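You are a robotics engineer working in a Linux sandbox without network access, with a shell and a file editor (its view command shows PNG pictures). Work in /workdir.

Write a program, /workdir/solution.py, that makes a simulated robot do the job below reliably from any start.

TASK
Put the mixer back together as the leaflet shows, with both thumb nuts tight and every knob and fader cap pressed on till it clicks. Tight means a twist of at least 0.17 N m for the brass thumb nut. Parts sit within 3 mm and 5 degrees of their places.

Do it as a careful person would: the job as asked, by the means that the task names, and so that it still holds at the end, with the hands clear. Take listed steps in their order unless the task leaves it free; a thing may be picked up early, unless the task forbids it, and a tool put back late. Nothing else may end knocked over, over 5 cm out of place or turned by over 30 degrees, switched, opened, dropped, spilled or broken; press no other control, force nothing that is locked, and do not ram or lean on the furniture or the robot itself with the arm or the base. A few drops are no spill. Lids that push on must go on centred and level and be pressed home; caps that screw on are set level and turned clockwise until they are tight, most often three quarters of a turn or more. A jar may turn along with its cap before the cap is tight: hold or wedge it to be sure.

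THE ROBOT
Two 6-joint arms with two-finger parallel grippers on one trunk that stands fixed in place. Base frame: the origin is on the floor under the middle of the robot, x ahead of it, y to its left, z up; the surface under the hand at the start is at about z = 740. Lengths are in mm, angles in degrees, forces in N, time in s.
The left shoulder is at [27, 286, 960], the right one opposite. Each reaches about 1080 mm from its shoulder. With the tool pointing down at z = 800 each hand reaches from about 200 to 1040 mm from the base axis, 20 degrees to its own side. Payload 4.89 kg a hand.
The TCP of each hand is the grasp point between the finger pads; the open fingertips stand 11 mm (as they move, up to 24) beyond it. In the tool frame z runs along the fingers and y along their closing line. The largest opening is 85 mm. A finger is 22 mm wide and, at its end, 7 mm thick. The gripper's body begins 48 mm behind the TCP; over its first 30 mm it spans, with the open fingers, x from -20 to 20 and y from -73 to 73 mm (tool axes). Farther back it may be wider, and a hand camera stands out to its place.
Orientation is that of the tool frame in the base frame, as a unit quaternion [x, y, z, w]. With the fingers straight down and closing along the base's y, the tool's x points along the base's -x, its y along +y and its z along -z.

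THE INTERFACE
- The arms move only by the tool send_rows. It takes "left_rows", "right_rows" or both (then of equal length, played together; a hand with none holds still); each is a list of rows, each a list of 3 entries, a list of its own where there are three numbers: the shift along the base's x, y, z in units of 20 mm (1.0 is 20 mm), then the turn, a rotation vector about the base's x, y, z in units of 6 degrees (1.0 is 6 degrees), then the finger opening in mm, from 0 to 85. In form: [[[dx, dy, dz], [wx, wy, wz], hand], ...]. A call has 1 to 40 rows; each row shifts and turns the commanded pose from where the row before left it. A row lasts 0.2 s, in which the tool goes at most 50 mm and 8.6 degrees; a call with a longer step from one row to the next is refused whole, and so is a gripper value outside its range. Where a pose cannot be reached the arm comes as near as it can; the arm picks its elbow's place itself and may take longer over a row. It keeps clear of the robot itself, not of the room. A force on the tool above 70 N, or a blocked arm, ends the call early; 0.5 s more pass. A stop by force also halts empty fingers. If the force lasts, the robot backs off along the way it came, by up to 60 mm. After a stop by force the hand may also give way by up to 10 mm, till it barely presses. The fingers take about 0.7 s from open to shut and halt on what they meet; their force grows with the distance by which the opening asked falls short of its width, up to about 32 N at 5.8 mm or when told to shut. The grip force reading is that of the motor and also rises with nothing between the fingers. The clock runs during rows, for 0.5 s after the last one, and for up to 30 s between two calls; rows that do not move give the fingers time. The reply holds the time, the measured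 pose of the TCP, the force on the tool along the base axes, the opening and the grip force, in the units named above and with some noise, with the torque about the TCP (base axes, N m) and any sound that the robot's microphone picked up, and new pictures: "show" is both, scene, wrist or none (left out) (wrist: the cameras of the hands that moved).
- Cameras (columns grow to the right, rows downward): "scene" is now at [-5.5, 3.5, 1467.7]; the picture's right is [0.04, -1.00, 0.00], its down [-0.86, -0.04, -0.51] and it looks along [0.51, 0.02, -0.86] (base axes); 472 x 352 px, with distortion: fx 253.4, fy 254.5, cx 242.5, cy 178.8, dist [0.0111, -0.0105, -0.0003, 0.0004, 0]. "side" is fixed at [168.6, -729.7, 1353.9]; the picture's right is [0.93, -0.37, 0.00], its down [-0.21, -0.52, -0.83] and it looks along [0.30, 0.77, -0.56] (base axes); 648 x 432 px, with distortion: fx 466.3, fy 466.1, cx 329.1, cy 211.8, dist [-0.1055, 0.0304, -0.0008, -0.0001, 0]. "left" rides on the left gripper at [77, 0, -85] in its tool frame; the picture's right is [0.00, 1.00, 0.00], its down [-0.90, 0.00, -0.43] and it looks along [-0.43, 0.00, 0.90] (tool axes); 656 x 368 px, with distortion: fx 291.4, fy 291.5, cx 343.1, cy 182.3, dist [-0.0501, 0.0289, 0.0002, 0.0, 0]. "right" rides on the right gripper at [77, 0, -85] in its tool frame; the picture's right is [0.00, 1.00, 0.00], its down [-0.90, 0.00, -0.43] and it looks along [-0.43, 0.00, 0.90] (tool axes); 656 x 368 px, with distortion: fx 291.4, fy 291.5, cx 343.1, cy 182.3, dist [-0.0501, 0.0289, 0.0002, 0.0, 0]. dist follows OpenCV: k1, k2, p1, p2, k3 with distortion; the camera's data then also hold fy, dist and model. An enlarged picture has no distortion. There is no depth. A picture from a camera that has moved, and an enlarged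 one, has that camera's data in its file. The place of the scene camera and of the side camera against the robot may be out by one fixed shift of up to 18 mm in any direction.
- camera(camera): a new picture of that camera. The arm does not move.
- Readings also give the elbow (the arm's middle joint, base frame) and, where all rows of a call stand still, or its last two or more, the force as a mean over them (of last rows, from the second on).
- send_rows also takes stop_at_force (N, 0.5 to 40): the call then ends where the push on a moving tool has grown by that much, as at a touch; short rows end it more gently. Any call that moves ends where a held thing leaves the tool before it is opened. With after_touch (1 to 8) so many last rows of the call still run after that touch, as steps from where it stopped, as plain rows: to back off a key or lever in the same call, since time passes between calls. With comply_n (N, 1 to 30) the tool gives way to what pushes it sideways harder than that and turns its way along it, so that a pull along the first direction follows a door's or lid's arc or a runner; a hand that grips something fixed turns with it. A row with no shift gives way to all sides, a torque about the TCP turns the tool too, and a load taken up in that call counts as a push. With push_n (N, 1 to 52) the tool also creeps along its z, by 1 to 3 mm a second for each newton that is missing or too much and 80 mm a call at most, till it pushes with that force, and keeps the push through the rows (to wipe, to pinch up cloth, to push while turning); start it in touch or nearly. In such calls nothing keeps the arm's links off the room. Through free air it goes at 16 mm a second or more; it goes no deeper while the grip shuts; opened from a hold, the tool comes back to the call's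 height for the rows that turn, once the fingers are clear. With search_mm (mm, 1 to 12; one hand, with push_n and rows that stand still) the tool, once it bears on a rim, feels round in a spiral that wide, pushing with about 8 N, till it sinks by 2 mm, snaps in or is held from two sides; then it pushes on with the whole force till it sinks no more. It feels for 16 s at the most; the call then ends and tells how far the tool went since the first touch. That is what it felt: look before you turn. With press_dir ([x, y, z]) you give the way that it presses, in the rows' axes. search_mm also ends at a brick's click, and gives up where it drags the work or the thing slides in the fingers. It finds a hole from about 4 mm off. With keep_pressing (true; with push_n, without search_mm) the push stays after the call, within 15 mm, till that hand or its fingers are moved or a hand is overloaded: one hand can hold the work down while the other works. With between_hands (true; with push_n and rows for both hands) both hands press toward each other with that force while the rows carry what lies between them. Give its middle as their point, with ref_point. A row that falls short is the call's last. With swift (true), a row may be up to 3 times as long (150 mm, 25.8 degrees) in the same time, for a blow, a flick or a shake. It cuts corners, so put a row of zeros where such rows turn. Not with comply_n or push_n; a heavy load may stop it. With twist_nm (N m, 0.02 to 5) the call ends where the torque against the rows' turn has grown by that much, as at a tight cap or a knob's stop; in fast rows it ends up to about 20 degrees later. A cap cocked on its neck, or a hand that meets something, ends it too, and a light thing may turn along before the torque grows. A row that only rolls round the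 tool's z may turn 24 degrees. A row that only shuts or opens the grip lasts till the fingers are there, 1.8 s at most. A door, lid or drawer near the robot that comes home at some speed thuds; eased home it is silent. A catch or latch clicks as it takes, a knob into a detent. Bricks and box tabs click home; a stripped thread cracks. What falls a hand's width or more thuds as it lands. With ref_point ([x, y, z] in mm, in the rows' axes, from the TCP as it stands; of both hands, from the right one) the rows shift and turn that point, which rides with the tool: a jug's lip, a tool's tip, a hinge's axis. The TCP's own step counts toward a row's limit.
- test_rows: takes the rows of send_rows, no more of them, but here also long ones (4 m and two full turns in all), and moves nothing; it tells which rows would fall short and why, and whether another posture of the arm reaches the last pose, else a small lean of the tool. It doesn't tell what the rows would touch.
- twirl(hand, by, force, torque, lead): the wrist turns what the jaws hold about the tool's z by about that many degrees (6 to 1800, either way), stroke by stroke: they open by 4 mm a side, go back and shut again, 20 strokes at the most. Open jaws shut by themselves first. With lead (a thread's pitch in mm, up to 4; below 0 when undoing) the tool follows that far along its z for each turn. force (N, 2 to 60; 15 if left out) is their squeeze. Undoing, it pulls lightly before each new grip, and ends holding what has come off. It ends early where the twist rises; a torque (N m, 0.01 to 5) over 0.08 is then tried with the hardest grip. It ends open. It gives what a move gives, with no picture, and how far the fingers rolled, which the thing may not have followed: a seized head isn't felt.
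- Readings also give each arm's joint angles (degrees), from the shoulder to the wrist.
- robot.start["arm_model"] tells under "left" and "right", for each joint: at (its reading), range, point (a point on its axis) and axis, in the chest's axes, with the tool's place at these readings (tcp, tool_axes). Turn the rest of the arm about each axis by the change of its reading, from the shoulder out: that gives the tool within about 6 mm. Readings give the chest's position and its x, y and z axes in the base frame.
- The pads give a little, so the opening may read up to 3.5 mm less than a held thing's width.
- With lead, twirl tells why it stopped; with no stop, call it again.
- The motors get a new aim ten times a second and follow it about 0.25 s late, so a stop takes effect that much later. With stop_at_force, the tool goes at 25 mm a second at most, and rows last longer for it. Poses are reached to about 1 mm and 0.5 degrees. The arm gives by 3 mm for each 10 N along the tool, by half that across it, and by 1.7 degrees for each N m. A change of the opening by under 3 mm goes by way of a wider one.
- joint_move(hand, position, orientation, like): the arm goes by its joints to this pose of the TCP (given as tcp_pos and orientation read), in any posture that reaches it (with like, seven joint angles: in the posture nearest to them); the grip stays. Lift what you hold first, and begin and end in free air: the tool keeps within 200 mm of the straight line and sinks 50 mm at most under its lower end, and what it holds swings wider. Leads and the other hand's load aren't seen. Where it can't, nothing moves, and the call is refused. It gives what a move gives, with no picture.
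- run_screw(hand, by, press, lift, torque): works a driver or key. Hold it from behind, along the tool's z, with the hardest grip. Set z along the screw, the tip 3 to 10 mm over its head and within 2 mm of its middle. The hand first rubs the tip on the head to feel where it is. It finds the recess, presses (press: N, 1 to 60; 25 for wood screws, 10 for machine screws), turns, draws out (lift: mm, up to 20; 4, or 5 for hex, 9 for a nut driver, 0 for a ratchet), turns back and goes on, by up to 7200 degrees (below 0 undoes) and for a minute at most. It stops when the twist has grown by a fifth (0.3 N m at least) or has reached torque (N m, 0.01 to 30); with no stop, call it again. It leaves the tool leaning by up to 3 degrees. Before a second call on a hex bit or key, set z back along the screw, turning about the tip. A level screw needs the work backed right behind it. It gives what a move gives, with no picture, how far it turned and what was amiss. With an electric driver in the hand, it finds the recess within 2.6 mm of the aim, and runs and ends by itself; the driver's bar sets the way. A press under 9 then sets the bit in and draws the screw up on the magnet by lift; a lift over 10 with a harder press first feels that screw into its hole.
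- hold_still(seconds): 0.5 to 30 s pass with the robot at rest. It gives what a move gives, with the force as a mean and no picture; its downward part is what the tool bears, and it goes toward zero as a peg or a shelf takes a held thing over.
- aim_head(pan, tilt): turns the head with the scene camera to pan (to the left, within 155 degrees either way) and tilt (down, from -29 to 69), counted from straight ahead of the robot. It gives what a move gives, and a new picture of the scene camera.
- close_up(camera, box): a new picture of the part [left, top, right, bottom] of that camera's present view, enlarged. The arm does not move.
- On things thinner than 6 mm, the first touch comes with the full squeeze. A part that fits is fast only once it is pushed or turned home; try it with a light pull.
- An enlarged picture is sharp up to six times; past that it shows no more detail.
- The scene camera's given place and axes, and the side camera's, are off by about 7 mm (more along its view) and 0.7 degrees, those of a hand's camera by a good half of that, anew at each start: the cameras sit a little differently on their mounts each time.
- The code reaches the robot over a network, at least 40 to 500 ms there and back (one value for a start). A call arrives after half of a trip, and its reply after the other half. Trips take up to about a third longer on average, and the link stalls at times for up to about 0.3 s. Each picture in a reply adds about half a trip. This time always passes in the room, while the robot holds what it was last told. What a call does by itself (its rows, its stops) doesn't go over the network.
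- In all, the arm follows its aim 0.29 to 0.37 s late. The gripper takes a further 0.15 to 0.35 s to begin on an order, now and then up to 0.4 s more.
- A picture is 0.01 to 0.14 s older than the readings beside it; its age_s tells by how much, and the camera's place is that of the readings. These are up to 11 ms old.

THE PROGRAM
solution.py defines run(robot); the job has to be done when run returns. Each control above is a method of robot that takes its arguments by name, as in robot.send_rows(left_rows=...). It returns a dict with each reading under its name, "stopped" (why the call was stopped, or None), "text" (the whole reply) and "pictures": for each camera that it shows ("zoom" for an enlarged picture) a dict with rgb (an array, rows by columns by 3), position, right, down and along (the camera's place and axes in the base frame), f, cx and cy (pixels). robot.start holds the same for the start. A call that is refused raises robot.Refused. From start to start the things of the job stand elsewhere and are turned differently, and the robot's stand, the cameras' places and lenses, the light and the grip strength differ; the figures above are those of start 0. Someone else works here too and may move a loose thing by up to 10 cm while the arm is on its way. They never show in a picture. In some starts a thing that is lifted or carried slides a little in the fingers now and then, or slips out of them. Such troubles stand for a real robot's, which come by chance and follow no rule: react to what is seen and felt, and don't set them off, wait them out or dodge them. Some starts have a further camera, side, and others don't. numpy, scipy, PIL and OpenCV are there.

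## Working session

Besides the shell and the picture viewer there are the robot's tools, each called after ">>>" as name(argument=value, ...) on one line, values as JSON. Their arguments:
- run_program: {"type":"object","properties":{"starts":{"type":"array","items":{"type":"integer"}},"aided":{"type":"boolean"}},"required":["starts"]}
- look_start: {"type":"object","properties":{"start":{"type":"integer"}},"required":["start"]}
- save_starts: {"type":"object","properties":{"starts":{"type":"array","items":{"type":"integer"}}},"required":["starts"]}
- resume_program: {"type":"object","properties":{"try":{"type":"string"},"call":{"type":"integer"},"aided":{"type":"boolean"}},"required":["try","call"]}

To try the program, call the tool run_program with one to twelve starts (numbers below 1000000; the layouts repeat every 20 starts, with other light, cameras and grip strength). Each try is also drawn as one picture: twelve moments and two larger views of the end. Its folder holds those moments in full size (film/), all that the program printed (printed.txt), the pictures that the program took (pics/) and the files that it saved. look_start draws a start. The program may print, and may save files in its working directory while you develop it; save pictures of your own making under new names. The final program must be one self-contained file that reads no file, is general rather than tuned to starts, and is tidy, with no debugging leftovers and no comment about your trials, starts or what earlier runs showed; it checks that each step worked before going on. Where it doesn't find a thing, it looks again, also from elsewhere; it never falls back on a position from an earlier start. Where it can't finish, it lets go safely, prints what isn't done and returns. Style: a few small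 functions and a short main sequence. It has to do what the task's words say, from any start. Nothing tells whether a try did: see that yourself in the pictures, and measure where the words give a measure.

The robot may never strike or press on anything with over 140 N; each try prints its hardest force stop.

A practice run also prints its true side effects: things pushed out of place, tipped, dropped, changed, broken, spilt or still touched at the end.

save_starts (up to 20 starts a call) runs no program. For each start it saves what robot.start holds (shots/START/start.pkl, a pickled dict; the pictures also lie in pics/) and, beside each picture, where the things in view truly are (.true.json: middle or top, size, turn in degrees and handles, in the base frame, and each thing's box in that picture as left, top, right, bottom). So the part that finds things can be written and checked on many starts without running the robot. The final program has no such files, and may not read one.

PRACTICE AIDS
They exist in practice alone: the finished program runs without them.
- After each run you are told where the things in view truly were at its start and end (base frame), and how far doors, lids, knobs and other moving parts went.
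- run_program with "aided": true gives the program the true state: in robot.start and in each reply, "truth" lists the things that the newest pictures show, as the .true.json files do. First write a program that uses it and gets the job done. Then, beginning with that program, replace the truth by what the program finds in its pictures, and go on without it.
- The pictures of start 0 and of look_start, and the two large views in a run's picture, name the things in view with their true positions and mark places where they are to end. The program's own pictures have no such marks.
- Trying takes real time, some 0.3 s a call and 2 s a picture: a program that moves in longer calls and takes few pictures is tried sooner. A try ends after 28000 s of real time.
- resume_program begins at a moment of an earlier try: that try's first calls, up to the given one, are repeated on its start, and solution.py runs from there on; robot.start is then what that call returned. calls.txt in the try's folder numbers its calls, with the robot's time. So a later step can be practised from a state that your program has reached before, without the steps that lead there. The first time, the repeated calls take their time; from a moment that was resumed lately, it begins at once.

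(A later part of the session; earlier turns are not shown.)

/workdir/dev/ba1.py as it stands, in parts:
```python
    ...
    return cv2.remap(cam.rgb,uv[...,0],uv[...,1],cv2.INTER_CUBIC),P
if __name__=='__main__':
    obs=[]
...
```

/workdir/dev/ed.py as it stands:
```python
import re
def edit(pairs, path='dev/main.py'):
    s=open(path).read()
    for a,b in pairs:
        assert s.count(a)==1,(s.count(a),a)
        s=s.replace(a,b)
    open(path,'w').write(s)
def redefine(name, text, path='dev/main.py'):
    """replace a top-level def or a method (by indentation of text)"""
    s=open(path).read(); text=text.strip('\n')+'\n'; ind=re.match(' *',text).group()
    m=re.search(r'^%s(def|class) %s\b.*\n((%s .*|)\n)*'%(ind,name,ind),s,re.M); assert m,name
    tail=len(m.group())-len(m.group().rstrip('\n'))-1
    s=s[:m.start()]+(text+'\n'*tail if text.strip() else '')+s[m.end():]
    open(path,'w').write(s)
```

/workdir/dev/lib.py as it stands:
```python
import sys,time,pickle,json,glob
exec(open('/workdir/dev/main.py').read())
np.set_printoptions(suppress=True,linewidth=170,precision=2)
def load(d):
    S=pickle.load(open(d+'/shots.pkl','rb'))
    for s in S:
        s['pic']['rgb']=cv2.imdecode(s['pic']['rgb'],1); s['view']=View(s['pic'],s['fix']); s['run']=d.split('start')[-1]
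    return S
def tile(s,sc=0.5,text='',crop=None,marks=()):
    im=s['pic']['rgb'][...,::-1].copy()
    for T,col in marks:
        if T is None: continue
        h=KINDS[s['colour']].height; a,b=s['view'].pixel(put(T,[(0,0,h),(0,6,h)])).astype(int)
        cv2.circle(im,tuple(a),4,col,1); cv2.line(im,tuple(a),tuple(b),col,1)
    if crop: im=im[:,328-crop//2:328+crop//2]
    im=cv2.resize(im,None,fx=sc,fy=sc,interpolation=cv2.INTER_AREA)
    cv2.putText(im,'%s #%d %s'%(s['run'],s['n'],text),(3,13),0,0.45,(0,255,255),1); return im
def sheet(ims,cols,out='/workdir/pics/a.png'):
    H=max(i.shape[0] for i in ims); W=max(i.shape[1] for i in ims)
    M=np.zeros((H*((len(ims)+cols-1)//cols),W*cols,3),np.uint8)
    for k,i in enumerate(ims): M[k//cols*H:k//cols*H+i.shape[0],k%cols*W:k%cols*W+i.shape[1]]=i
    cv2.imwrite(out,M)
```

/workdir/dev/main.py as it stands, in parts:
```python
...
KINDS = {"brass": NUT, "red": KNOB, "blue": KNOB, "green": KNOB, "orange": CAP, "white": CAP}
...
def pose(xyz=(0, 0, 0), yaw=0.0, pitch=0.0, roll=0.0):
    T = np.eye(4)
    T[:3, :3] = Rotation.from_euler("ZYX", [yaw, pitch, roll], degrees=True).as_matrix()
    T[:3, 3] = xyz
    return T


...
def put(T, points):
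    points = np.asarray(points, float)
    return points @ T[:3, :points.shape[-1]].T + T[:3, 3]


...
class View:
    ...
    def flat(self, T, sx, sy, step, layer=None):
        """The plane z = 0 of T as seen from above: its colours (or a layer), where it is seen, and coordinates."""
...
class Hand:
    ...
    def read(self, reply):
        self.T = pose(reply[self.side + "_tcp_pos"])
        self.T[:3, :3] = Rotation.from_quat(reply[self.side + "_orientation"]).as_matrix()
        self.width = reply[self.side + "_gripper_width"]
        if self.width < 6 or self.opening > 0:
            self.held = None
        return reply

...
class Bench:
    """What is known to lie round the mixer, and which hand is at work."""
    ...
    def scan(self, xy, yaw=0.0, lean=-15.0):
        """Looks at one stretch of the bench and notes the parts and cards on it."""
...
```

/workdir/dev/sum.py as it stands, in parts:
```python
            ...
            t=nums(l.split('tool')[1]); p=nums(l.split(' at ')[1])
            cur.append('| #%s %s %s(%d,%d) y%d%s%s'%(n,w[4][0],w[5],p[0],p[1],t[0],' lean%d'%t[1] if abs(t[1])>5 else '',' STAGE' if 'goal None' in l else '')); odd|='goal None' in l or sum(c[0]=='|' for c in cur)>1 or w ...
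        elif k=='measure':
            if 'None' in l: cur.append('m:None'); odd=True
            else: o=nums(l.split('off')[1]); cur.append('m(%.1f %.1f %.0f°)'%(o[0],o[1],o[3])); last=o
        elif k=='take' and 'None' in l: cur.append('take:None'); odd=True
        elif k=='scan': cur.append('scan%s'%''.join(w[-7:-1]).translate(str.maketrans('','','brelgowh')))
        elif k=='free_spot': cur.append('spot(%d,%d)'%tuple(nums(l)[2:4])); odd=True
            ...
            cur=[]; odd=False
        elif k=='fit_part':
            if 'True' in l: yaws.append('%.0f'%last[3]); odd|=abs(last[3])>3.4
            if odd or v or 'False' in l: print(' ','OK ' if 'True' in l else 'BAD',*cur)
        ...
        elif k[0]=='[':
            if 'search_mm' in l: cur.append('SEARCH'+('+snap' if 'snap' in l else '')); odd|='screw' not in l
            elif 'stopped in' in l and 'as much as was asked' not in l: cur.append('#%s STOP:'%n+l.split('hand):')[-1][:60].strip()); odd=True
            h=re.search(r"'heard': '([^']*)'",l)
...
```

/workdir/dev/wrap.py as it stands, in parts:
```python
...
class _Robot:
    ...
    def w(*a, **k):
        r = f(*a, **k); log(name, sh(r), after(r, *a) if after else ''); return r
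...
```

```bash
cd /workdir; python3 - <<'E'
import sys; sys.path.insert(0,'dev')
from ed import *
edit([("        elif k=='scan':","        elif k=='PRINT': cur.append('#%s <<%s>>'%(n,l.split(': ')[-1].strip()[:45])); odd=True\n        elif k=='scan':"),
("elif k=='fit_part':","elif k=='fit_part':\n            l+='True'"),("and 'as much as was asked' not in l","and 'as much as was asked' not in l and 'left the tool' not in l"),
("odd|='goal None' in l or sum(c[0]=='|' for c in cur)>1 or w[4]=='left'","odd|='goal None' in l"),("odd|='screw' not in l","odd|=0"),("abs(last[3])>3.4","abs(last[3])>2.6"),
],'dev/sum.py')
E
python3 dev/sum.py runs/014_start{22,26,28,29,32,33,34} | cut -c1-420; grep -h "tighten\|set_on_stud" runs/014_start3[05]/log.txt | cut -c1-260
```

```text
## runs/014_start22
  OK  scan011000 scan013011 scan033322 scan143422 scan144422 scan144422 | #66 r brass(652,-190) y42 m(-0.8 0.3 0°) take:None m(0.1 0.3 -0°) m(-0.0 0.3 -0°)
  OK  scan044422 scan044422 scan044422 scan044422 scan044422 scan044422 scan044422 scan044422 scan144422 scan144422 scan144422 scan144422 | #117 r brass(431,-219) y0 m(0.2 -1.0 0°) #122 <<the fingers did not close on the part>> scan045422 scan045422 scan045422 scan045422 scan045422 scan045422 scan045422 scan045422 scan145422 scan145422 scan145422 scan145422 scan145422 | #162 r brass(385,-278) y-6 m(-0.8 -0.1 0°) take
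  OK  | #178 r red(535,-201) y-9 m(0.9 0.1 -2°) take:None m(-0.2 0.1 0°) m(-0.4 0.4 2°)
  OK  | #190 r red(443,-280) y92 m(-1.2 -0.3 1°) take:None m(-0.1 0.3 -0°) m(0.1 0.5 0°)
  OK  | #204 r red(601,-293) y-99 m(-0.3 0.1 0°) take:None m(0.2 -0.1 0°) m(-0.2 0.2 -1°)
  OK  | #218 r red(283,-119) y-86 m(-1.4 0.8 -1°) take:None m(0.6 0.5 -1°) m(-0.2 0.3 0°)
  OK  | #230 r blue(278,-190) y71 m(-0.6 -1.0 -1°) take:None m(0.7 0.7 1°) m(0.2 0.6 0°)
  OK  | #245 r blue(507,-433) y114 m(3.8 -6.4 48°) #248 STOP:the force on the tool passed its limit at 70 N (the reading #248 <<the force on the tool passed its limit at 70 >> scan003422 | #252 r blue(572,-67) y1 m(-0.7 0.2 0°) take:None m(1.0 0.3 -0°) m(-0.4 0.2 -0°)
  OK  | #266 r blue(247,-29) y0 STAGE m(0.2 -0.2 1°) take:None spot(259,-154) | #275 r blue(259,-154) y-58 m(-0.0 -0.4 1°) take:None m(1.0 -0.1 0°) m(-0.3 -0.1 -0°)
  OK  | #287 r blue(268,-241) y-50 lean20 STAGE m(-0.9 -0.2 1°) take:None spot(260,-155) | #296 r blue(260,-155) y118 m(-0.5 -0.9 -0°) take:None m(0.3 0.8 0°) m(0.3 0.3 2°)
  OK  | #308 r green(391,-145) y7 m(0.3 -0.7 -0°) take:None m(-0.0 0.3 -0°) m(0.3 0.4 -1°)
  OK  | #320 r green(472,-167) y42 m(0.4 -1.5 -0°) take:None m(0.2 0.4 -0°) m(0.4 0.2 -1°)
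  OK  | #332 r green(379,-200) y-100 m(-0.4 0.7 2°) take:None m(0.2 -0.0 -1°) m(0.0 -0.3 -1°)
  OK  | #347 r green(603,-165) y89 m(-1.2 0.6 -0°) take:None m(0.3 0.7 1°) m(0.5 -0.3 2°)
  OK  | #359 r white(329,-181) y-29 m(-0.6 0.3 1°) take:None m(0.0 0.5 -1°) m(-0.2 -0.6 1°)
  OK  | #375 r orange(531,-117) y-80 m(-0.6 -0.5 -0°) take:None m(-0.2 -0.2 0°) m(-0.4 -0.3 0°)
  OK  | #391 r orange(272,-280) y22 lean20 STAGE m(-0.3 0.7 -0°) take:None spot(275,-236) | #400 r orange(275,-236) y22 m(-0.8 -0.5 -1°) take:None m(-0.3 -0.0 -0°) m(-0.2 -0.5 -0°)
  OK  | #413 r white(502,-307) y-29 m(-0.1 0.6 0°) take:None m(-0.2 0.8 -0°) m(-0.3 -0.3 -0°)
  end 430 1162.1 #430 <<430 1162.1 PRINT The mixer is together.>> | yaws -0 -0 2 0 -1 0 0 -0 -0 2 -1 -1 -1 2 1 0 -0 -0
## runs/014_start26
  OK  scan100110 scan120111 scan234312 scan244422 scan244422 scan344422 | #68 r brass(298,-47) y0 m(0.1 0.3 0°) take:None m(-0.1 1.3 0°) m(-0.2 -0.4 0°)
  OK  | #83 r brass(514,-76) y0 m(0.4 0.3 0°) take:None m(0.9 1.6 -0°) SEARCH m(-0.1 0.1 0°)
  OK  | #101 r red(564,-90) y-10 m(-1.0 0.5 -2°) take:None m(-0.8 0.1 2°) m(-0.0 0.2 2°)
  OK  | #116 r red(258,-95) y-49 m(0.2 -0.1 0°) take:None m(-1.2 -0.2 1°) m(-0.2 0.2 1°)
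  OK  | #129 r red(343,-179) y-85 m(0.2 -0.3 0°) take:None m(-1.8 -0.0 -0°) m(0.0 -0.3 0°)
  OK  | #144 r red(466,-126) y68 m(0.3 0.4 -0°) take:None m(-1.2 -0.4 1°) m(1.1 0.1 -0°)
  OK  | #156 r blue(461,-204) y48 m(-0.3 0.6 -0°) take:None m(-0.7 -0.3 0°) m(0.6 0.2 1°)
  OK  | #170 r blue(420,-20) y58 m(-0.1 -0.2 -1°) take:None m(-0.7 -1.2 1°) m(0.2 0.1 1°)
  OK  | #185 r blue(513,-122) y-65 m(-0.5 -0.1 1°) take:None m(-1.2 0.6 1°) m(0.2 -0.0 0°)
  OK  | #200 r blue(441,-81) y-64 m(-0.7 -0.1 -3°) take:None m(-7.2 1.2 -0°) #207 <<the part has slid in the fingers>> spot(466,-71) | #211 r blue(466,-71) y-61 m(0.6 1.9 -0°) take:None m(-1.6 -0.9 2°) m(-0.1 -0.6 -1°)
  OK  | #224 r green(520,-179) y-4 m(-0.0 -0.4 -0°) take:None m(-0.7 0.3 1°) SEARCH+snap m(0.3 0.6 4°) m(0.3 0.6 3°) m(0.1 0.5 2°)
  OK  | #255 r green(379,-54) y92 m(-0.4 0.5 0°) take:None m(-1.0 -1.1 1°) m(0.4 0.4 -2°)
  OK  | #270 r green(259,23) y9 m(0.5 -0.4 -0°) take:None m(-0.9 -1.0 1°) m(-0.1 -0.3 -2°)
  OK  | #283 r green(587,-138) y-72 m(0.1 -1.0 0°) take:None m(-1.9 -0.7 1°) m(-0.4 -0.5 -0°)
  OK  | #297 r white(393,-97) y-50 m(0.2 0.7 -0°) take:None m(0.6 0.3 -1°) SEARCH m(0.1 -1.4 1°)
  OK  | #313 l orange(229,167) y80 m(-0.2 1.7 0°) take:None m(-0.9 0.1 -2°) m(-0.1 -0.6 1°)
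  OK  | #331 r orange(681,-192) y22 lean35 STAGE m(-0.5 -0.1 -0°) #337 STOP:the arm was blocked (forearm on something outside); the com #337 <<the fingers met something on their way down>> scan100011 | #341 r orange(681,-193) y22 lean35 STAGE m(0.1 0.1 -1°) #345 STOP:the arm was blocked (forearm on something outside); the com #345 <<the fingers met something on their way down>> scan100011 | #349 r orange(680,-192) y2
  OK  | #372 r white(299,-195) y-63 m(0.1 0.2 -1°) take:None m(0.7 -0.1 -1°) SEARCH+snap m(-0.1 -0.1 1°)
  end 390 1001.9 #390 <<390 1001.9 PRINT The mixer is together.>> | yaws 0 0 2 1 0 -0 1 1 0 -1 2 -2 -2 -0 1 1 1 1
## runs/014_start28
  OK  scan020011 scan121111 scan244221 scan244322 scan244422 scan244422 | #67 r brass(366,-64) y0 m(-1.3 -0.1 0°) take:None m(0.3 0.3 0°) m(-0.4 -0.3 -0°)
  OK  | #84 r brass(505,-53) y0 m(-0.7 -0.8 0°) take:None m(0.0 0.4 0°) SEARCH m(-0.5 0.1 -0°)
  OK  | #100 r red(296,70) y31 m(-1.2 -1.2 1°) #105 <<the fingers did not close on the part>> scan044422 | #109 r red(351,9) y36 m(-0.3 0.0 -1°) take:None m(-1.1 0.3 0°) m(0.0 -0.2 1°)
  OK  | #122 r red(537,-120) y56 m(-0.7 -0.1 -1°) take:None m(-1.2 0.2 -1°) m(0.2 -0.1 0°)
  OK  | #135 r red(529,-2) y-81 m(0.1 0.6 -0°) take:None m(-0.7 0.5 1°) m(-0.2 0.2 -0°)
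  OK  | #148 l red(292,129) y39 m(-1.4 -0.0 0°) take:None m(-1.4 -1.1 -1°) m(0.9 0.3 0°)
  OK  | #162 r blue(431,-11) y-17 m(0.8 -0.3 0°) take:None m(-0.2 -0.1 0°) m(0.1 0.2 2°)
  OK  | #176 r blue(481,0) y-24 m(1.2 -0.4 0°) take:None m(-0.3 0.0 -0°) m(-0.0 0.0 2°)
  OK  | #188 r blue(396,-107) y-97 m(-0.3 -0.7 1°) take:None m(-0.5 0.9 0°) m(-0.0 0.2 1°)
  OK  | #201 r blue(441,-71) y78 m(-1.2 0.2 -0°) take:None m(-1.1 0.4 0°) m(0.2 0.1 0°)
  OK  | #215 r green(598,-10) y-11 m(0.3 0.9 0°) take:None m(-0.4 0.1 0°) m(0.1 -0.1 1°)
  OK  | #229 r green(333,-141) y-86 m(0.3 0.2 0°) take:None m(-0.3 1.1 0°) m(0.0 -0.2 1°)
  OK  | #241 r green(763,-49) y96 m(-0.0 -0.6 1°) take:None m(-0.4 0.5 -2°) m(0.4 -0.0 2°)
  OK  | #254 l green(639,282) y85 m(0.3 2.9 -2°) take:None m(-2.1 -2.2 0°) #263 <<the part has slid in the fingers>> spot(598,-10) | #267 r green(598,-10) y71 m(0.0 -2.2 -0°) take:None m(-0.7 -0.0 0°) m(0.3 0.0 1°)
  OK  | #282 l white(309,253) y23 m(1.8 1.5 0°) take:None m(2.1 0.6 0°) m(0.5 -1.2 -0°)
  OK  | #297 r orange(512,-187) y-45 m(0.2 -0.1 0°) take:None m(0.3 -0.0 0°) SEARCH+snap m(-0.5 0.2 0°)
  OK  | #312 r orange(281,13) y75 m(-0.2 0.8 1°) take:None m(0.3 -0.2 -1°) m(-0.8 -0.6 0°)
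  OK  | #325 r white(690,-168) y-2 lean-20 STAGE m(-0.1 0.3 -0°) take:None spot(726,-109) | #334 r white(726,-109) y-2 m(0.0 0.4 -0°) take:None m(0.1 0.6 -1°) SEARCH+snap m(-0.1 -0.1 0°)
  end 354 962.0 #354 <<354  962.0 PRINT The mixer is together.>> | yaws -0 -0 1 0 -0 0 2 2 1 0 1 1 2 1 -0 0 0 0
## runs/014_start29
  OK  scan014000 scan014101 scan034422 scan044422 scan044422 scan044422 scan044422 scan144422 scan244422 scan244422 scan244422 scan344422 | #84 r brass(627,-35) y0 m(-0.5 -0.2 0°) take:None m(-0.1 0.6 0°) m(-0.5 -0.3 -0°)
  OK  | #99 r brass(502,-111) y0 m(0.0 -0.3 0°) take:None m(-0.5 0.8 0°) SEARCH m(-0.8 0.6 -0°)
  OK  | #116 r red(612,-97) y-5 m(0.2 -0.4 1°) take:None m(-0.8 -0.0 -0°) m(-0.3 -0.5 0°)
  OK  | #128 r red(320,109) y19 m(-0.2 -0.3 0°) take:None m(-0.1 -0.1 -0°) m(-0.3 -0.1 -1°)
  OK  | #142 r red(502,-54) y58 m(-0.2 -0.9 -0°) take:None m(-0.3 -0.3 -1°) m(-0.2 -0.2 -2°)
  OK  | #155 r red(671,-69) y-67 m(0.5 0.3 -1°) take:None m(-1.2 -0.5 1°) m(-0.2 -0.2 1°)
  OK  | #168 r blue(344,49) y-63 m(-0.1 0.5 -1°) take:None m(-0.7 -1.2 0°) m(-0.3 -0.7 -4°) m(-0.2 -0.9 -2°)
  OK  | #187 r blue(413,31) y-77 m(-0.1 0.7 -2°) take:None m(-0.6 -1.0 -0°) m(-0.1 -0.8 0°)
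  OK  | #199 l blue(295,273) y-37 m(1.3 2.3 3°) take:None m(1.7 -0.4 0°) m(0.5 0.3 -2°)
  OK  | #214 l blue(297,207) y93 m(-1.7 0.1 1°) take:None m(5.3 -0.8 0°) #221 <<the part has slid in the fingers>> spot(296,206) | #225 l blue(296,206) y-80 m(-0.5 0.5 0°) take:None m(2.9 -0.6 0°) m(0.0 -1.4 1°)
  OK  | #238 r green(340,-61) y-4 m(0.1 -0.4 0°) take:None m(-0.7 0.5 -0°) m(-0.0 -0.5 1°)
  OK  | #255 r green(513,6) y-20 m(0.6 -0.2 -1°) take:None m(-0.8 0.3 0°) m(0.0 -0.4 2°)
  OK  | #267 r green(464,53) y59 m(0.6 -1.3 0°) take:None m(-0.4 -0.7 0°) m(-0.3 -0.3 1°)
  OK  | #280 r green(575,64) y-84 m(-0.4 0.8 -0°) take:None m(-1.0 -1.4 1°) m(-0.2 -0.7 -1°)
  OK  | #292 r white(617,-156) y-15 m(0.0 0.5 0°) take:None m(1.0 0.2 -1°) m(-0.1 0.1 0°)
  OK  | #305 r orange(569,5) y47 m(0.6 0.9 -0°) take:None m(0.9 0.3 -0°) m(-0.3 -0.0 0°)
  OK  | #319 r orange(556,-51) y-61 m(0.2 0.4 -0°) take:None m(1.0 0.3 -0°) m(-0.1 -0.3 0°)
  OK  | #332 r white(283,-4) y45 m(0.5 1.0 1°) take:None m(1.1 0.3 -1°) m(-0.3 0.1 1°)
  end 349 984.2 #349 <<349  984.2 PRINT The mixer is together.>> | yaws -0 -0 0 -1 -2 1 -2 0 -2 1 1 2 1 -1 0 0 0 1
## runs/014_start32
  OK  scan032001 scan032111 scan144422 scan244422 scan244422 scan244422 | #67 l brass(661,-116) y0 m(0.5 -0.6 0°) take:None m(0.4 -1.4 -0°) SEARCH m(-0.1 0.4 0°)
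  OK  | #88 r brass(477,25) y84 m(-1.2 0.7 0°) take:None m(-0.3 -0.4 -0°) SEARCH m(-0.8 -0.3 0°)
  OK  | #109 r red(247,-80) y23 m(-0.7 -0.3 -0°) take:None m(-0.6 -0.9 -1°) m(-1.2 0.0 -2°)
  OK  | #124 r red(262,-44) y49 m(-0.6 1.0 -0°) take:None m(0.2 -0.5 -0°) m(-0.1 0.3 -1°)
  OK  | #138 r red(364,-39) y104 m(-0.4 1.1 0°) take:None m(-0.2 -1.0 -1°) m(-0.2 0.0 0°)
  OK  | #152 l red(226,91) y9 m(1.5 1.4 0°) take:None m(1.5 -0.2 -0°) m(-0.2 -0.0 -2°)
  OK  | #166 r blue(416,-134) y21 m(-0.5 -0.1 1°) take:None m(-0.0 -0.2 -0°) m(-0.0 0.4 0°)
  OK  | #182 r blue(494,-51) y-32 m(-0.0 -1.2 0°) take:None m(-0.6 0.4 10°) m(-0.5 -0.1 1°)
  OK  | #194 r blue(302,-43) y-38 m(-0.3 -1.1 0°) take:None m(-0.2 -0.2 -0°) m(-0.3 -0.4 2°)
  OK  | #208 l blue(233,179) y-98 m(-3.8 -1.2 2°) take:None m(1.8 -1.5 -1°) m(-0.4 0.1 -1°)
  OK  | #223 r green(546,-81) y46 m(-0.7 -0.1 -0°) take:None m(0.4 0.3 1°) m(-0.1 0.3 2°)
  OK  | #237 r green(544,-23) y-75 m(0.6 -0.2 1°) take:None m(-0.4 -0.6 0°) m(-0.4 -0.1 2°)
  OK  | #249 r green(435,27) y114 m(-0.4 1.4 1°) take:None m(-0.1 -0.9 1°) m(0.0 -0.2 2°)
  OK  | #261 r green(312,-133) y-92 m(0.9 -0.0 1°) take:None m(0.4 -0.8 -1°) m(-0.5 -1.0 2°)
  OK  | #273 l white(429,-36) y-81 m(-0.2 -0.4 -0°) take:None m(-1.7 1.6 -1°) SEARCH m(0.0 -0.4 0°)
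  OK  | #292 l orange(364,-91) y-59 m(-0.6 -1.2 -1°) take:None m(-1.9 1.1 -1°) m(0.1 0.2 -0°)
  OK  | #305 r orange(245,-151) y-21 m(0.8 0.6 0°) take:None #313 <<the held thing left the tool; the commanded p>> scan000011 | #317 r orange(296,-28) y-35 m(0.6 0.2 1°) take:None m(0.3 0.1 -1°) SEARCH+snap m(0.6 -0.1 0°)
  OK  | #332 r white(294,33) y-69 m(0.6 -0.0 0°) take:None m(-0.8 -1.2 -0°) m(-0.4 -0.8 -0°)
  end 350 1067.2 #350 <<350 1067.2 PRINT The mixer is together.>> | yaws 0 0 -2 -1 0 -2 0 1 2 -1 2 2 2 2 0 -0 0 -0
## runs/014_start33
  OK  scan010100 scan021111 scan143223 scan244423 scan244423 scan244423 | #70 r brass(598,-27) y0 m(0.4 0.4 0°) take:None m(0.1 -0.1 0°) m(-0.3 0.2 0°)
  OK  | #85 r brass(517,-82) y0 m(0.3 -0.0 0°) take:None m(1.7 -0.1 0°) SEARCH m(-0.1 0.5 0°)
  OK  | #101 r red(391,-94) y6 m(0.5 -0.9 0°) take:None m(0.8 -0.3 -1°) m(-0.4 0.2 -1°)
  OK  | #116 r red(286,-77) y28 m(-0.3 -0.7 -0°) take:None m(0.4 0.6 -0°) m(-0.0 0.0 -2°)
  OK  | #130 r red(255,80) y-22 m(-0.3 0.9 -0°) take:None m(0.7 0.1 -0°) m(-0.6 0.0 2°)
  OK  | #146 r red(550,-40) y-28 m(-0.4 0.2 -0°) take:None m(0.5 0.6 -1°) m(-0.6 -0.1 -1°)
  OK  | #160 r blue(412,-57) y-2 m(0.6 -0.6 -0°) take:None m(0.6 0.3 1°) m(-0.4 0.1 1°)
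  OK  | #174 r blue(279,-174) y-28 m(0.2 -0.0 0°) take:None m(0.5 -0.1 0°) m(-0.4 -0.0 1°)
  OK  | #187 r blue(447,-100) y46 m(0.5 -0.5 -1°) take:None m(0.7 0.5 0°) m(0.0 0.2 -2°) m(0.2 0.3 -3°) m(-0.1 0.2 -3°) m(0.1 0.1 -2°)
  OK  | #228 r blue(665,-129) y61 m(-0.0 0.6 0°) take:None m(0.2 1.0 1°) m(0.4 -0.2 1°)
  OK  | #242 r green(646,-172) y-11 m(0.1 -0.2 0°) take:None m(0.7 -0.0 -0°) m(-0.1 0.0 2°)
  OK  | #256 r green(220,5) y-66 m(1.0 0.3 1°) take:None m(0.7 -0.2 0°) m(-0.0 -0.1 2°)
  OK  | #270 r green(607,-146) y65 m(0.4 0.7 2°) take:None m(0.6 0.9 1°) m(0.4 -0.3 -3°) m(0.4 -0.0 -3°) m(0.4 -0.0 -2°)
  OK  | #300 r green(384,-154) y-98 m(-0.3 0.9 0°) take:None m(0.6 -0.5 -1°) m(-0.0 -0.4 -1°)
  OK  | #312 r white(365,-364) y0 m:None #314 <<the white fader cap is not where it should be>> scan000022 | #318 r white(521,-201) y80 m(0.3 0.4 0°) take:None m(-0.5 -0.8 -1°) m(-0.1 -0.3 1°)
  OK  | #332 r orange(454,-190) y-5 m(0.0 1.2 -0°) take:None m(-0.2 0.0 -1°) SEARCH+snap m(-0.0 0.3 1°)
  OK  | #346 r orange(233,-147) y31 m(0.1 0.3 -0°) take:None m(-0.5 0.4 -0°) m(-0.2 -0.4 -0°)
  OK  | #360 r white(467,-33) y-79 m(-0.0 -0.5 -0°) take:None m(-0.9 0.1 -1°) SEARCH+snap m(-0.4 0.1 1°)
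  end 380 1109.1 #380 <<380 1109.1 PRINT The mixer is together.>> | yaws 0 0 -1 -2 2 -1 1 1 -2 1 2 2 -2 -1 1 1 -0 1
## runs/014_start34
  OK  scan121100 scan223202 scan244312 scan244422 scan244422 scan244422 | #68 r brass(408,-50) y18 m(-1.0 0.3 0°) take:None m(0.7 -0.2 0°) SEARCH m(-0.6 0.2 0°)
  OK  | #86 r brass(481,-152) y42 m(-0.9 0.0 0°) take:None m(1.4 0.2 -0°) m(-0.5 -0.2 0°)
  OK  | #102 r red(318,99) y-7 m(-1.7 -0.6 -4°) take:None m(0.6 -0.2 -1°) m(-0.3 -0.1 1°)
  OK  | #117 r red(600,-115) y-19 m(0.0 -0.1 -0°) take:None m(1.3 0.6 -1°) m(-0.6 -0.8 1°)
  OK  | #130 r red(550,-41) y-87 m(-0.1 -0.5 -0°) take:None m(1.2 -0.0 0°) m(-0.6 -0.4 0°)
  OK  | #145 l red(351,190) y41 m(-1.3 2.0 -0°) take:None m(-1.0 0.2 0°) m(-0.3 0.2 -2°)
  OK  | #160 r blue(640,-128) y75 m(-0.2 -0.3 -0°) take:None m(1.3 0.6 1°) m(0.3 0.1 -0°)
  OK  | #174 r blue(465,-40) y109 m(0.5 0.1 -0°) take:None m(0.7 1.5 -1°) m(0.2 0.0 -0°)
  OK  | #188 r blue(365,-189) y-106 m(0.3 0.2 0°) take:None m(1.2 -0.4 -0°) m(-0.3 -0.3 -1°)
  OK  | #200 r blue(435,-161) y-77 m(-0.0 0.4 1°) take:None m(1.5 0.1 0°) m(-0.8 -1.0 0°)
  OK  | #213 r green(364,8) y22 m(-0.8 -0.3 0°) take:None m(0.2 0.0 1°) m(-0.0 0.0 -3°) m(-0.1 0.3 -2°)
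  OK  | #235 r green(683,-50) y38 m(-1.7 0.1 -0°) take:None m(0.5 0.4 -0°) m(-0.2 -0.0 -3°) m(-0.2 0.0 -1°)
  OK  | #254 r green(348,-86) y-60 m(0.3 -0.2 -0°) take:None m(1.2 0.1 0°) m(-0.5 -0.7 -0°)
  OK  | #269 r green(601,-34) y81 m(0.1 -0.2 -1°) take:None m(1.0 0.6 0°) m(0.4 -0.7 -1°)
  OK  | #283 r white(482,-108) y5 m(0.6 -0.1 -0°) take:None m(-0.1 0.4 -1°) m(0.3 -0.4 1°)
  OK  | #295 r orange(533,-113) y23 m(0.4 0.3 -0°) take:None m(-0.7 -0.2 -0°) SEARCH+snap m(0.3 0.1 0°)
  OK  | #309 r orange(784,-187) y-17 lean-20 STAGE m(0.7 0.0 0°) take:None spot(692,-151) | #318 r orange(692,-151) y73 m(-0.4 0.7 1°) take:None m(-0.8 -1.1 2°) m(0.2 -0.6 -0°)
  OK  | #334 r white(424,-114) y77 m(0.3 0.1 0°) #339 <<the fingers did not close on the part>> scan000001 | #343 r white(437,-66) y73 m(0.3 0.1 0°) take:None m(-0.6 -0.7 0°) m(0.1 0.1 0°)
  end 361 955.6 #361 <<361  955.6 PRINT The mixer is together.>> | yaws 0 0 1 1 0 -2 -0 -0 -1 0 -2 -1 -0 -1 1 0 -0 0
  94  196.5     ['set_on_stud', 'move'] {'stop_at_force': 4} [415.2, 103.9, 825.5] F [-0.5, 0.3, -0.1] w 23.8 stopped in row 4 (right hand): the force on the tool changed by as much as was asked; the commanded pose now lies on the row's lin 
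  95  202.9     ['mount', 'set_on_stud'] {'push_n': 8, 'search_mm': 4} [414.6, 103.4, 819.6] F [1.2, 0.4, 1.9] w 23.6 stopped in row 1 (right hand): it sank and bears again, or is held from two sides; the commanded pose is now the measured one {'the right tool
  96  266.7     ['fit_part', 'tighten'] {'hand': 'right', 'by': 1800, 'force': 15, 'torque': 0.25, 'lead': 1.0} [412.7, 103.5, 817.7] F [0.3, -0.8, -0.6] w 36.0  {'fingers rolled': 1010.0, 'strokes': 7}
  97  329.3     ['fit_part', 'tighten'] {'hand': 'right', 'by': 1800, 'force': 15, 'torque': 0.25, 'lead': 1.0} [413.0, 103.6, 815.2] F [0.4, -0.1, -0.2] w 36.0  {'fingers rolled': 900.0, 'strokes': 6}
  98  366.3     ['fit_part', 'tighten'] {'hand': 'right', 'by': 1800, 'force': 15, 'torque': 0.25, 'lead': 1.0} [413.2, 103.8, 814.5] F [0.1, 0.0, -0.5] w 36.0 the twist at the wrist rose to the torque asked for {'fingers rolled': 274.0, 'strokes': 4}
  98  366.3 tighten None 
 112  389.8     ['set_on_stud', 'move'] {'stop_at_force': 4} [631.7, 98.8, 824.7] F [0.3, -0.4, -0.7] w 25.4 stopped in row 7 (right hand): the force on the tool changed by as much as was asked; the commanded pose now lies on the row's lin 
 113  453.9     ['fit_part', 'tighten'] {'hand': 'right', 'by': 1800, 'force': 15, 'torque': 0.25, 'lead': 1.0} [633.8, 98.4, 822.8] F [-0.5, 0.1, -0.3] w 38.1  {'fingers rolled': 1020.0, 'strokes': 7}
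 114  516.5     ['fit_part', 'tighten'] {'hand': 'right', 'by': 1800, 'force': 15, 'torque': 0.25, 'lead': 1.0} [634.6, 99.5, 822.3] F [0.1, 0.0, 0.0] w 37.3  {'fingers rolled': 900.0, 'strokes': 6}
 115  562.6     ['fit_part', 'tighten'] {'hand': 'right', 'by': 1800, 'force': 15, 'torque': 0.25, 'lead': 1.0} [634.4, 98.7, 822.1] F [0.2, 0.6, -0.5] w 35.9 the twist at the wrist rose to the torque asked for {'fingers rolled': 362.0, 'strokes': 5}
 116  584.6     ['fit_part', 'tighten'] {'hand': 'right', 'by': 1800, 'force': 15, 'torque': 0.25, 'lead': 1.0} [633.9, 98.7, 821.9] F [-0.4, 0.0, -0.3] w 35.9 the twist at the wrist rose to the torque asked for {'fingers rolled': 40.0, 'strokes': 2}
 117  596.9     ['fit_part', 'tighten'] {'hand': 'right', 'by': 1800, 'force': 15, 'torque': 0.25, 'lead': 1.0} [634.1, 98.7, 822.1] F [0.7, -0.6, 0.2] w 35.9 the twist at the wrist rose to the torque asked for {'fingers rolled': 0.0, 'strokes': 2}
 118  626.0     ['fit_part', 'tighten'] {'hand': 'right', 'by': 1800, 'force': 15, 'torque': 0.25, 'lead': 1.0} [633.6, 98.8, 821.2] F [0.2, -0.5, -0.6] w 35.9 the twist at the wrist rose to the torque asked for {'fingers rolled': 55.0, 'strokes': 3}
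  88  176.3     ['set_on_stud', 'move'] {'stop_at_force': 4} [365.2, -4.2, 821.5] F [-0.6, 0.1, -0.2] w 24.9 stopped in row 7 (right hand): the force on the tool changed by as much as was asked; the commanded pose now lies on the row's lin 
  89  239.9     ['fit_part', 'tighten'] {'hand': 'right', 'by': 1800, 'force': 15, 'torque': 0.25, 'lead': 1.0} [363.9, -4.1, 818.5] F [0.9, 0.0, -0.8] w 37.9  {'fingers rolled': 1010.0, 'strokes': 7}
  90  302.8     ['fit_part', 'tighten'] {'hand': 'right', 'by': 1800, 'force': 15, 'torque': 0.25, 'lead': 1.0} [363.8, -4.5, 816.2] F [0.7, -0.1, -0.1] w 37.4  {'fingers rolled': 900.0, 'strokes': 6}
  91  339.4     ['fit_part', 'tighten'] {'hand': 'right', 'by': 1800, 'force': 15, 'torque': 0.25, 'lead': 1.0} [363.2, -4.1, 815.6] F [0.2, -0.1, 0.0] w 35.9 the twist at the wrist rose to the torque asked for {'fingers rolled': 296.0, 'strokes': 4}
  91  339.4 tighten None 
 124  402.3     ['set_on_stud', 'move'] {'stop_at_force': 4} [584.1, -2.4, 820.7] F [0.2, 1.0, -3.2] w 25.1 stopped in row 7 (right hand): the force on the tool changed by as much as was asked; the commanded pose now lies on the row's lin 
 125  465.9     ['fit_part', 'tighten'] {'hand': 'right', 'by': 1800, 'force': 15, 'torque': 0.25, 'lead': 1.0} [584.9, -2.4, 822.9] F [-0.3, -0.7, -0.3] w 38.8  {'fingers rolled': 1020.0, 'strokes': 7}
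 126  527.7     ['fit_part', 'tighten'] {'hand': 'right', 'by': 1800, 'force': 15, 'torque': 0.25, 'lead': 1.0} [584.6, -2.7, 821.0] F [-0.2, 0.6, -0.1] w 36.0  {'fingers rolled': 900.0, 'strokes': 6}
 127  573.4     ['fit_part', 'tighten'] {'hand': 'right', 'by': 1800, 'force': 15, 'torque': 0.25, 'lead': 1.0} [584.6, -2.6, 819.8] F [-0.9, 0.0, 0.2] w 37.3 the twist at the wrist rose to the torque asked for {'fingers rolled': 385.0, 'strokes': 5}
 128  585.6     ['fit_part', 'tighten'] {'hand': 'right', 'by': 1800, 'force': 15, 'torque': 0.25, 'lead': 1.0} [584.4, -2.7, 819.8] F [-0.1, -0.3, 0.0] w 36.0 the twist at the wrist rose to the torque asked for {'fingers rolled': 1.0, 'strokes': 2}
 129  616.9     ['fit_part', 'tighten'] {'hand': 'right', 'by': 1800, 'force': 15, 'torque': 0.25, 'lead': 1.0} [585.0, -3.1, 819.9] F [-0.1, 0.0, 0.2] w 36.0 the twist at the wrist rose to the torque asked for {'fingers rolled': 266.0, 'strokes': 4}
 130  629.4     ['fit_part', 'tighten'] {'hand': 'right', 'by': 1800, 'force': 15, 'torque': 0.25, 'lead': 1.0} [584.9, -2.9, 819.9] F [0.9, 0.0, -0.3] w 36.0 the twist at the wrist rose to the torque asked for {'fingers rolled': 1.0, 'strokes': 2}
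```

```bash
cd /workdir; sed -i "s/elif k=='take' and 'None' in l:/elif k=='takeX':/; s/if 'None' in l: cur.append('m:None')/if ' None' in l: cur.append('m:None')/" dev/sum.py; cat > dev/t11.py <<'E'
exec(open('/workdir/dev/lib.py').read())
ims=[]
for a in sys.argv[2:]:
    d,ns=a.split(':'); S={s['n']:s for s in load(glob.glob('runs/'+d)[0])}
    for n in ns.split(','):
        n=min(S,key=lambda k:abs(k-int(n))); s=S[n]
        im=tile(s,0.68,s['tag'].split('/')[-1],marks=[(s.get('guess'),(0,255,0)),(s.get('found'),(0,0,255))] if s.get('colour') else [])
        ims.append(im[:330])
sheet(ims,int(sys.argv[1]))
E
python3 dev/t11.py 3 014_start22:247,251 014_start33:314 014_start23:61,66,75 014_start26:335,340 014_start32:316; awk '$1>=50 && $1<=76' runs/014_start23/log.txt | cut -c1-170;  awk '$1>=331 && $1<=360' runs/014_start26/log.txt | cut -c1-200
```

```text
  51   95.2 find_plate [790.8 356.7 742.2][-91.4   0.1  -0.2] 
  53  100.4 see_plate [790.4 356.9 741.6][-91.3   0.2   0.3] 
  55  103.7     ['take_plate', 'move'] {'stop_at_force': 10} [767.3, 357.1, 768.0] F [0.4, -0.7, -0.2] w 40.5  
  57  109.2     ['carry_plate', 'move'] {} [724.8, 179.0, 850.8] F [0.4, 0.7, 0.1] w 0.3 stopped in row 17 (left hand): the held thing left the tool; the commanded pose i
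  57  109.2 PRINT Faceplate: stopped in row 17 (left hand): the held thing left the tool; the commanded pose is now the measured one
  64  120.3 find_plate [872.6 116.7 777.1][88.1 -0.5 -2.1] 
  66  125.4 PRINT Faceplate: the faceplate is not where it should be
  73  136.5 find_plate [873.  116.7 776.5][88.4 -1.3 -2.3] 
  75  141.8 PRINT Faceplate: the faceplate is not where it should be
 331  887.6 measure [348.6 138.2 786.5][88.7 -0.  -0. ] orange off [-0.1 -0.6 -0. ][0.9 0.  0. ]
 331  887.6 confirm None 
 331  887.6 fit_part None =========== orange [-19.  -72.7]
 331  887.6 plan Grasp right orange at [ 681.1 -192.9  739.6][22.3  0.   0. ] tool [22.3 35.  -0. ] w24 goal None 
 335  897.0 measure [ 680.6 -193.3  739.6][22.  0.  0.] orange off [-0.5 -0.1  0. ][-0.3  0.   0. ]
 337  900.7     ['take', 'move'] {'stop_at_force': 8} [693.7, -188.9, 809.8] F [0.0, 0.4, -0.2] w 35.9 stopped in row 4 (right hand): the arm was blocked (forearm on something outside); the commanded 
 337  900.7 PRINT The orange fader cap: the fingers met something on their way down
 341  906.2 scan (array([ 693.7, -188.9]),) 3 br1 re0 bl0 gr0 or1 wh1 723
 341  906.2 plan Grasp right orange at [ 681.2 -193.   739.6][22.6  0.   0. ] tool [22.6 35.  -0. ] w24 goal None 
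 343  913.2 measure [ 681.2 -192.9  739.6][22.  0.  0.] orange off [0.1 0.1 0. ][-0.6  0.   0. ]
 345  916.3     ['take', 'move'] {'stop_at_force': 8} [692.2, -190.6, 785.8] F [-0.1, -0.1, -0.8] w 36.3 stopped in row 5 (right hand): the arm was blocked (forearm on something outside); the commande
 345  916.3 PRINT The orange fader cap: the fingers met something on their way down
 349  922.0 scan (array([ 692.2, -190.5]),) 3 br1 re0 bl0 gr0 or1 wh1 847
 349  922.0 plan Grasp right orange at [ 680.9 -192.7  739.6][22.2  0.   0. ] tool [22.2 20.   0. ] w24 goal None 
 351  928.4 measure [ 680.7 -192.7  739.6][21.9  0.   0. ] orange off [-0.3  0.   0. ][-0.3  0.   0. ]
 353  931.4     ['take', 'move'] {'stop_at_force': 8} [685.4, -188.8, 768.7] F [-0.6, 1.2, 0.8] w 36.5  {'hardest press of base, trunk or arm so far': '78 N', 'stops so far': 2}
 354  932.7 take None w 24.0 held [-4.5  0.  29.5][ -0.  -19.9  -0.5]
 354  932.7 free_spot [ 600.8 -186.2  739.6][21.9  0.   0. ] 
 357  940.5     ['let_go', 'move'] {'stop_at_force': 4} [607.7, -184.4, 768.7] F [0.3, 0.3, 1.0] w 24.0 stopped in row 6 (right hand): the force on the tool changed by as much as was asked; the comman
 358  941.8 plan Grasp right orange at [ 600.8 -186.2  739.6][21.9  0.   0. ] tool [-68.1  -0.    0. ] w13 goal [360.6 101.  786.6][87.8 -0.   0. ] 
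 360  946.5 measure [ 602.4 -185.6  739.6][21.6  0.   0. ] orange off [ 1.7 -0.1  0. ][-0.3  0.   0. ]
```

View /workdir/pics/a.png

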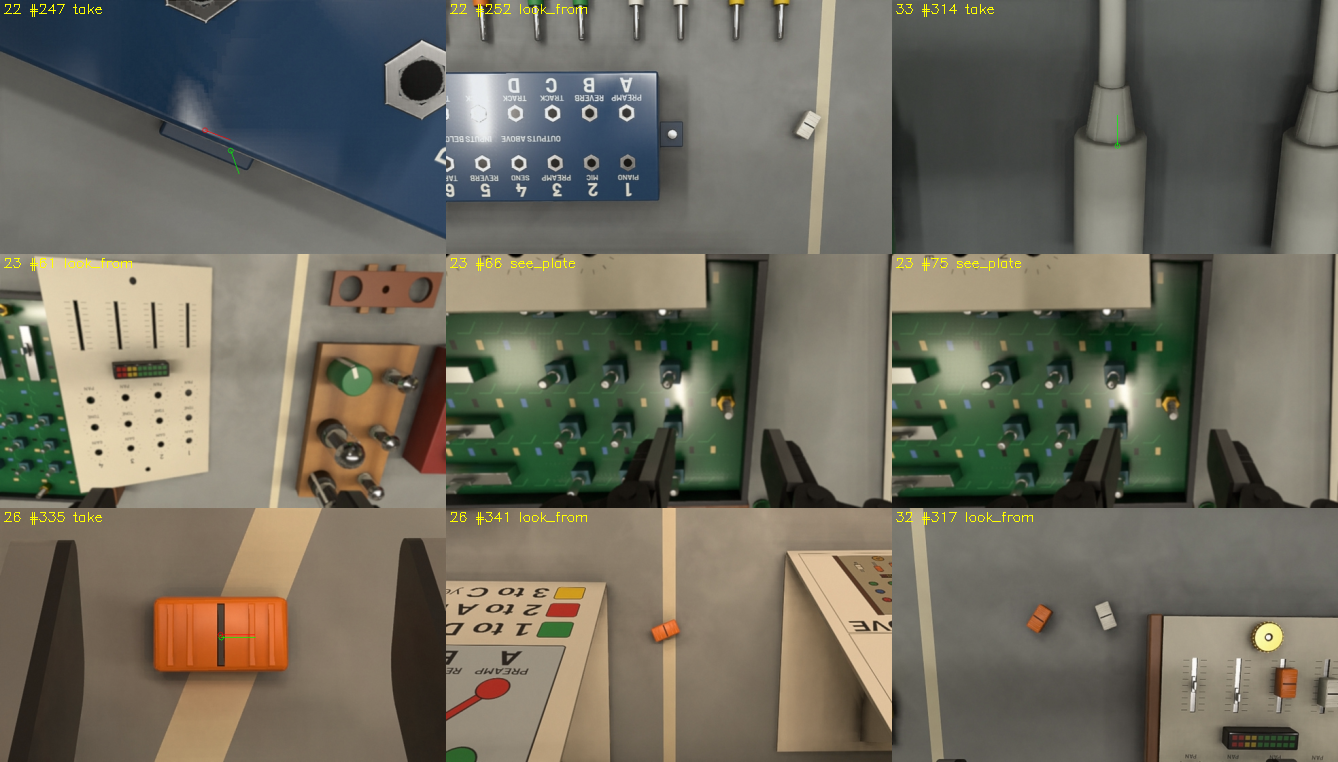

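```bash
cd /workdir; cat > dev/t12.py <<'E'
# mosaic of the scans of a run with parts and card feet as the present code finds them
exec(open('/workdir/dev/lib.py').read())
COL={'red':(0,0,255),'blue':(255,0,0),'green':(0,255,0),'brass':(0,255,255),'orange':(0,128,255),'white':(255,255,255)}
class FH:
    def __init__(s,M): s.mixer=M; s.table=M[2,3]-47
    def viewpoint(s,*a): return 1
    def look_from(s,*a): return s.view
    def park(s): pass
def rebuild(d,upto=70):
    S=[s for s in load(d) if 'scan' in s['tag']]; S=[s for s in S if s['n']<=max(upto,S[5]['n'])]
    b=Bench.__new__(Bench); b.parts,b.fitted,b.spots,b.cards=[],[],[],np.zeros((0,3)); b.left=b.right=FH(S[0]['mixer']); M=b.right.mixer
    C=pose((M[0,3]+60,M[1,3]-110,740),-90); mos=None
    for s in S:
        v=b.right.view=s['view']; u=v.T[:3,:3]@[(328-v.centre[0])/v.f,(v.size[1]/2-v.centre[1])/v.f,1]; c=v.T[:3,3]+u*(740-v.T[2,3])/u[2]
        b.scan(c[:2]); im,seen,g=v.flat(C,900,760,2.0)
        mos=im*seen[...,None] if mos is None else np.where(seen[...,None],im,mos)
    im=mos[::-1].clip(0,255).astype(np.uint8)[...,::-1].copy(); px=lambda p:(lambda q:(int(q[0]/2+225),int(190-q[1]/2)))(put(inv(C),p))
    for p in b.cards: cv2.circle(im,px(p),1,(255,0,255),-1)
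    for p in b.parts: cv2.circle(im,px(p.T[:3,3]),10,COL[p.colour],1)
    cv2.putText(im,S[0]['run']+' '+''.join(str(sum(p.colour==c for p in b.parts)) for c in KINDS),(4,16),0,0.6,(0,255,255),1)
    return b,im
if __name__=='__main__':
    sheet([rebuild(d)[1] for d in sys.argv[1:]],3)
E
python3 dev/t12.py runs/014_start{22,26,29,33,34,28}
```

```text
(no output)
```

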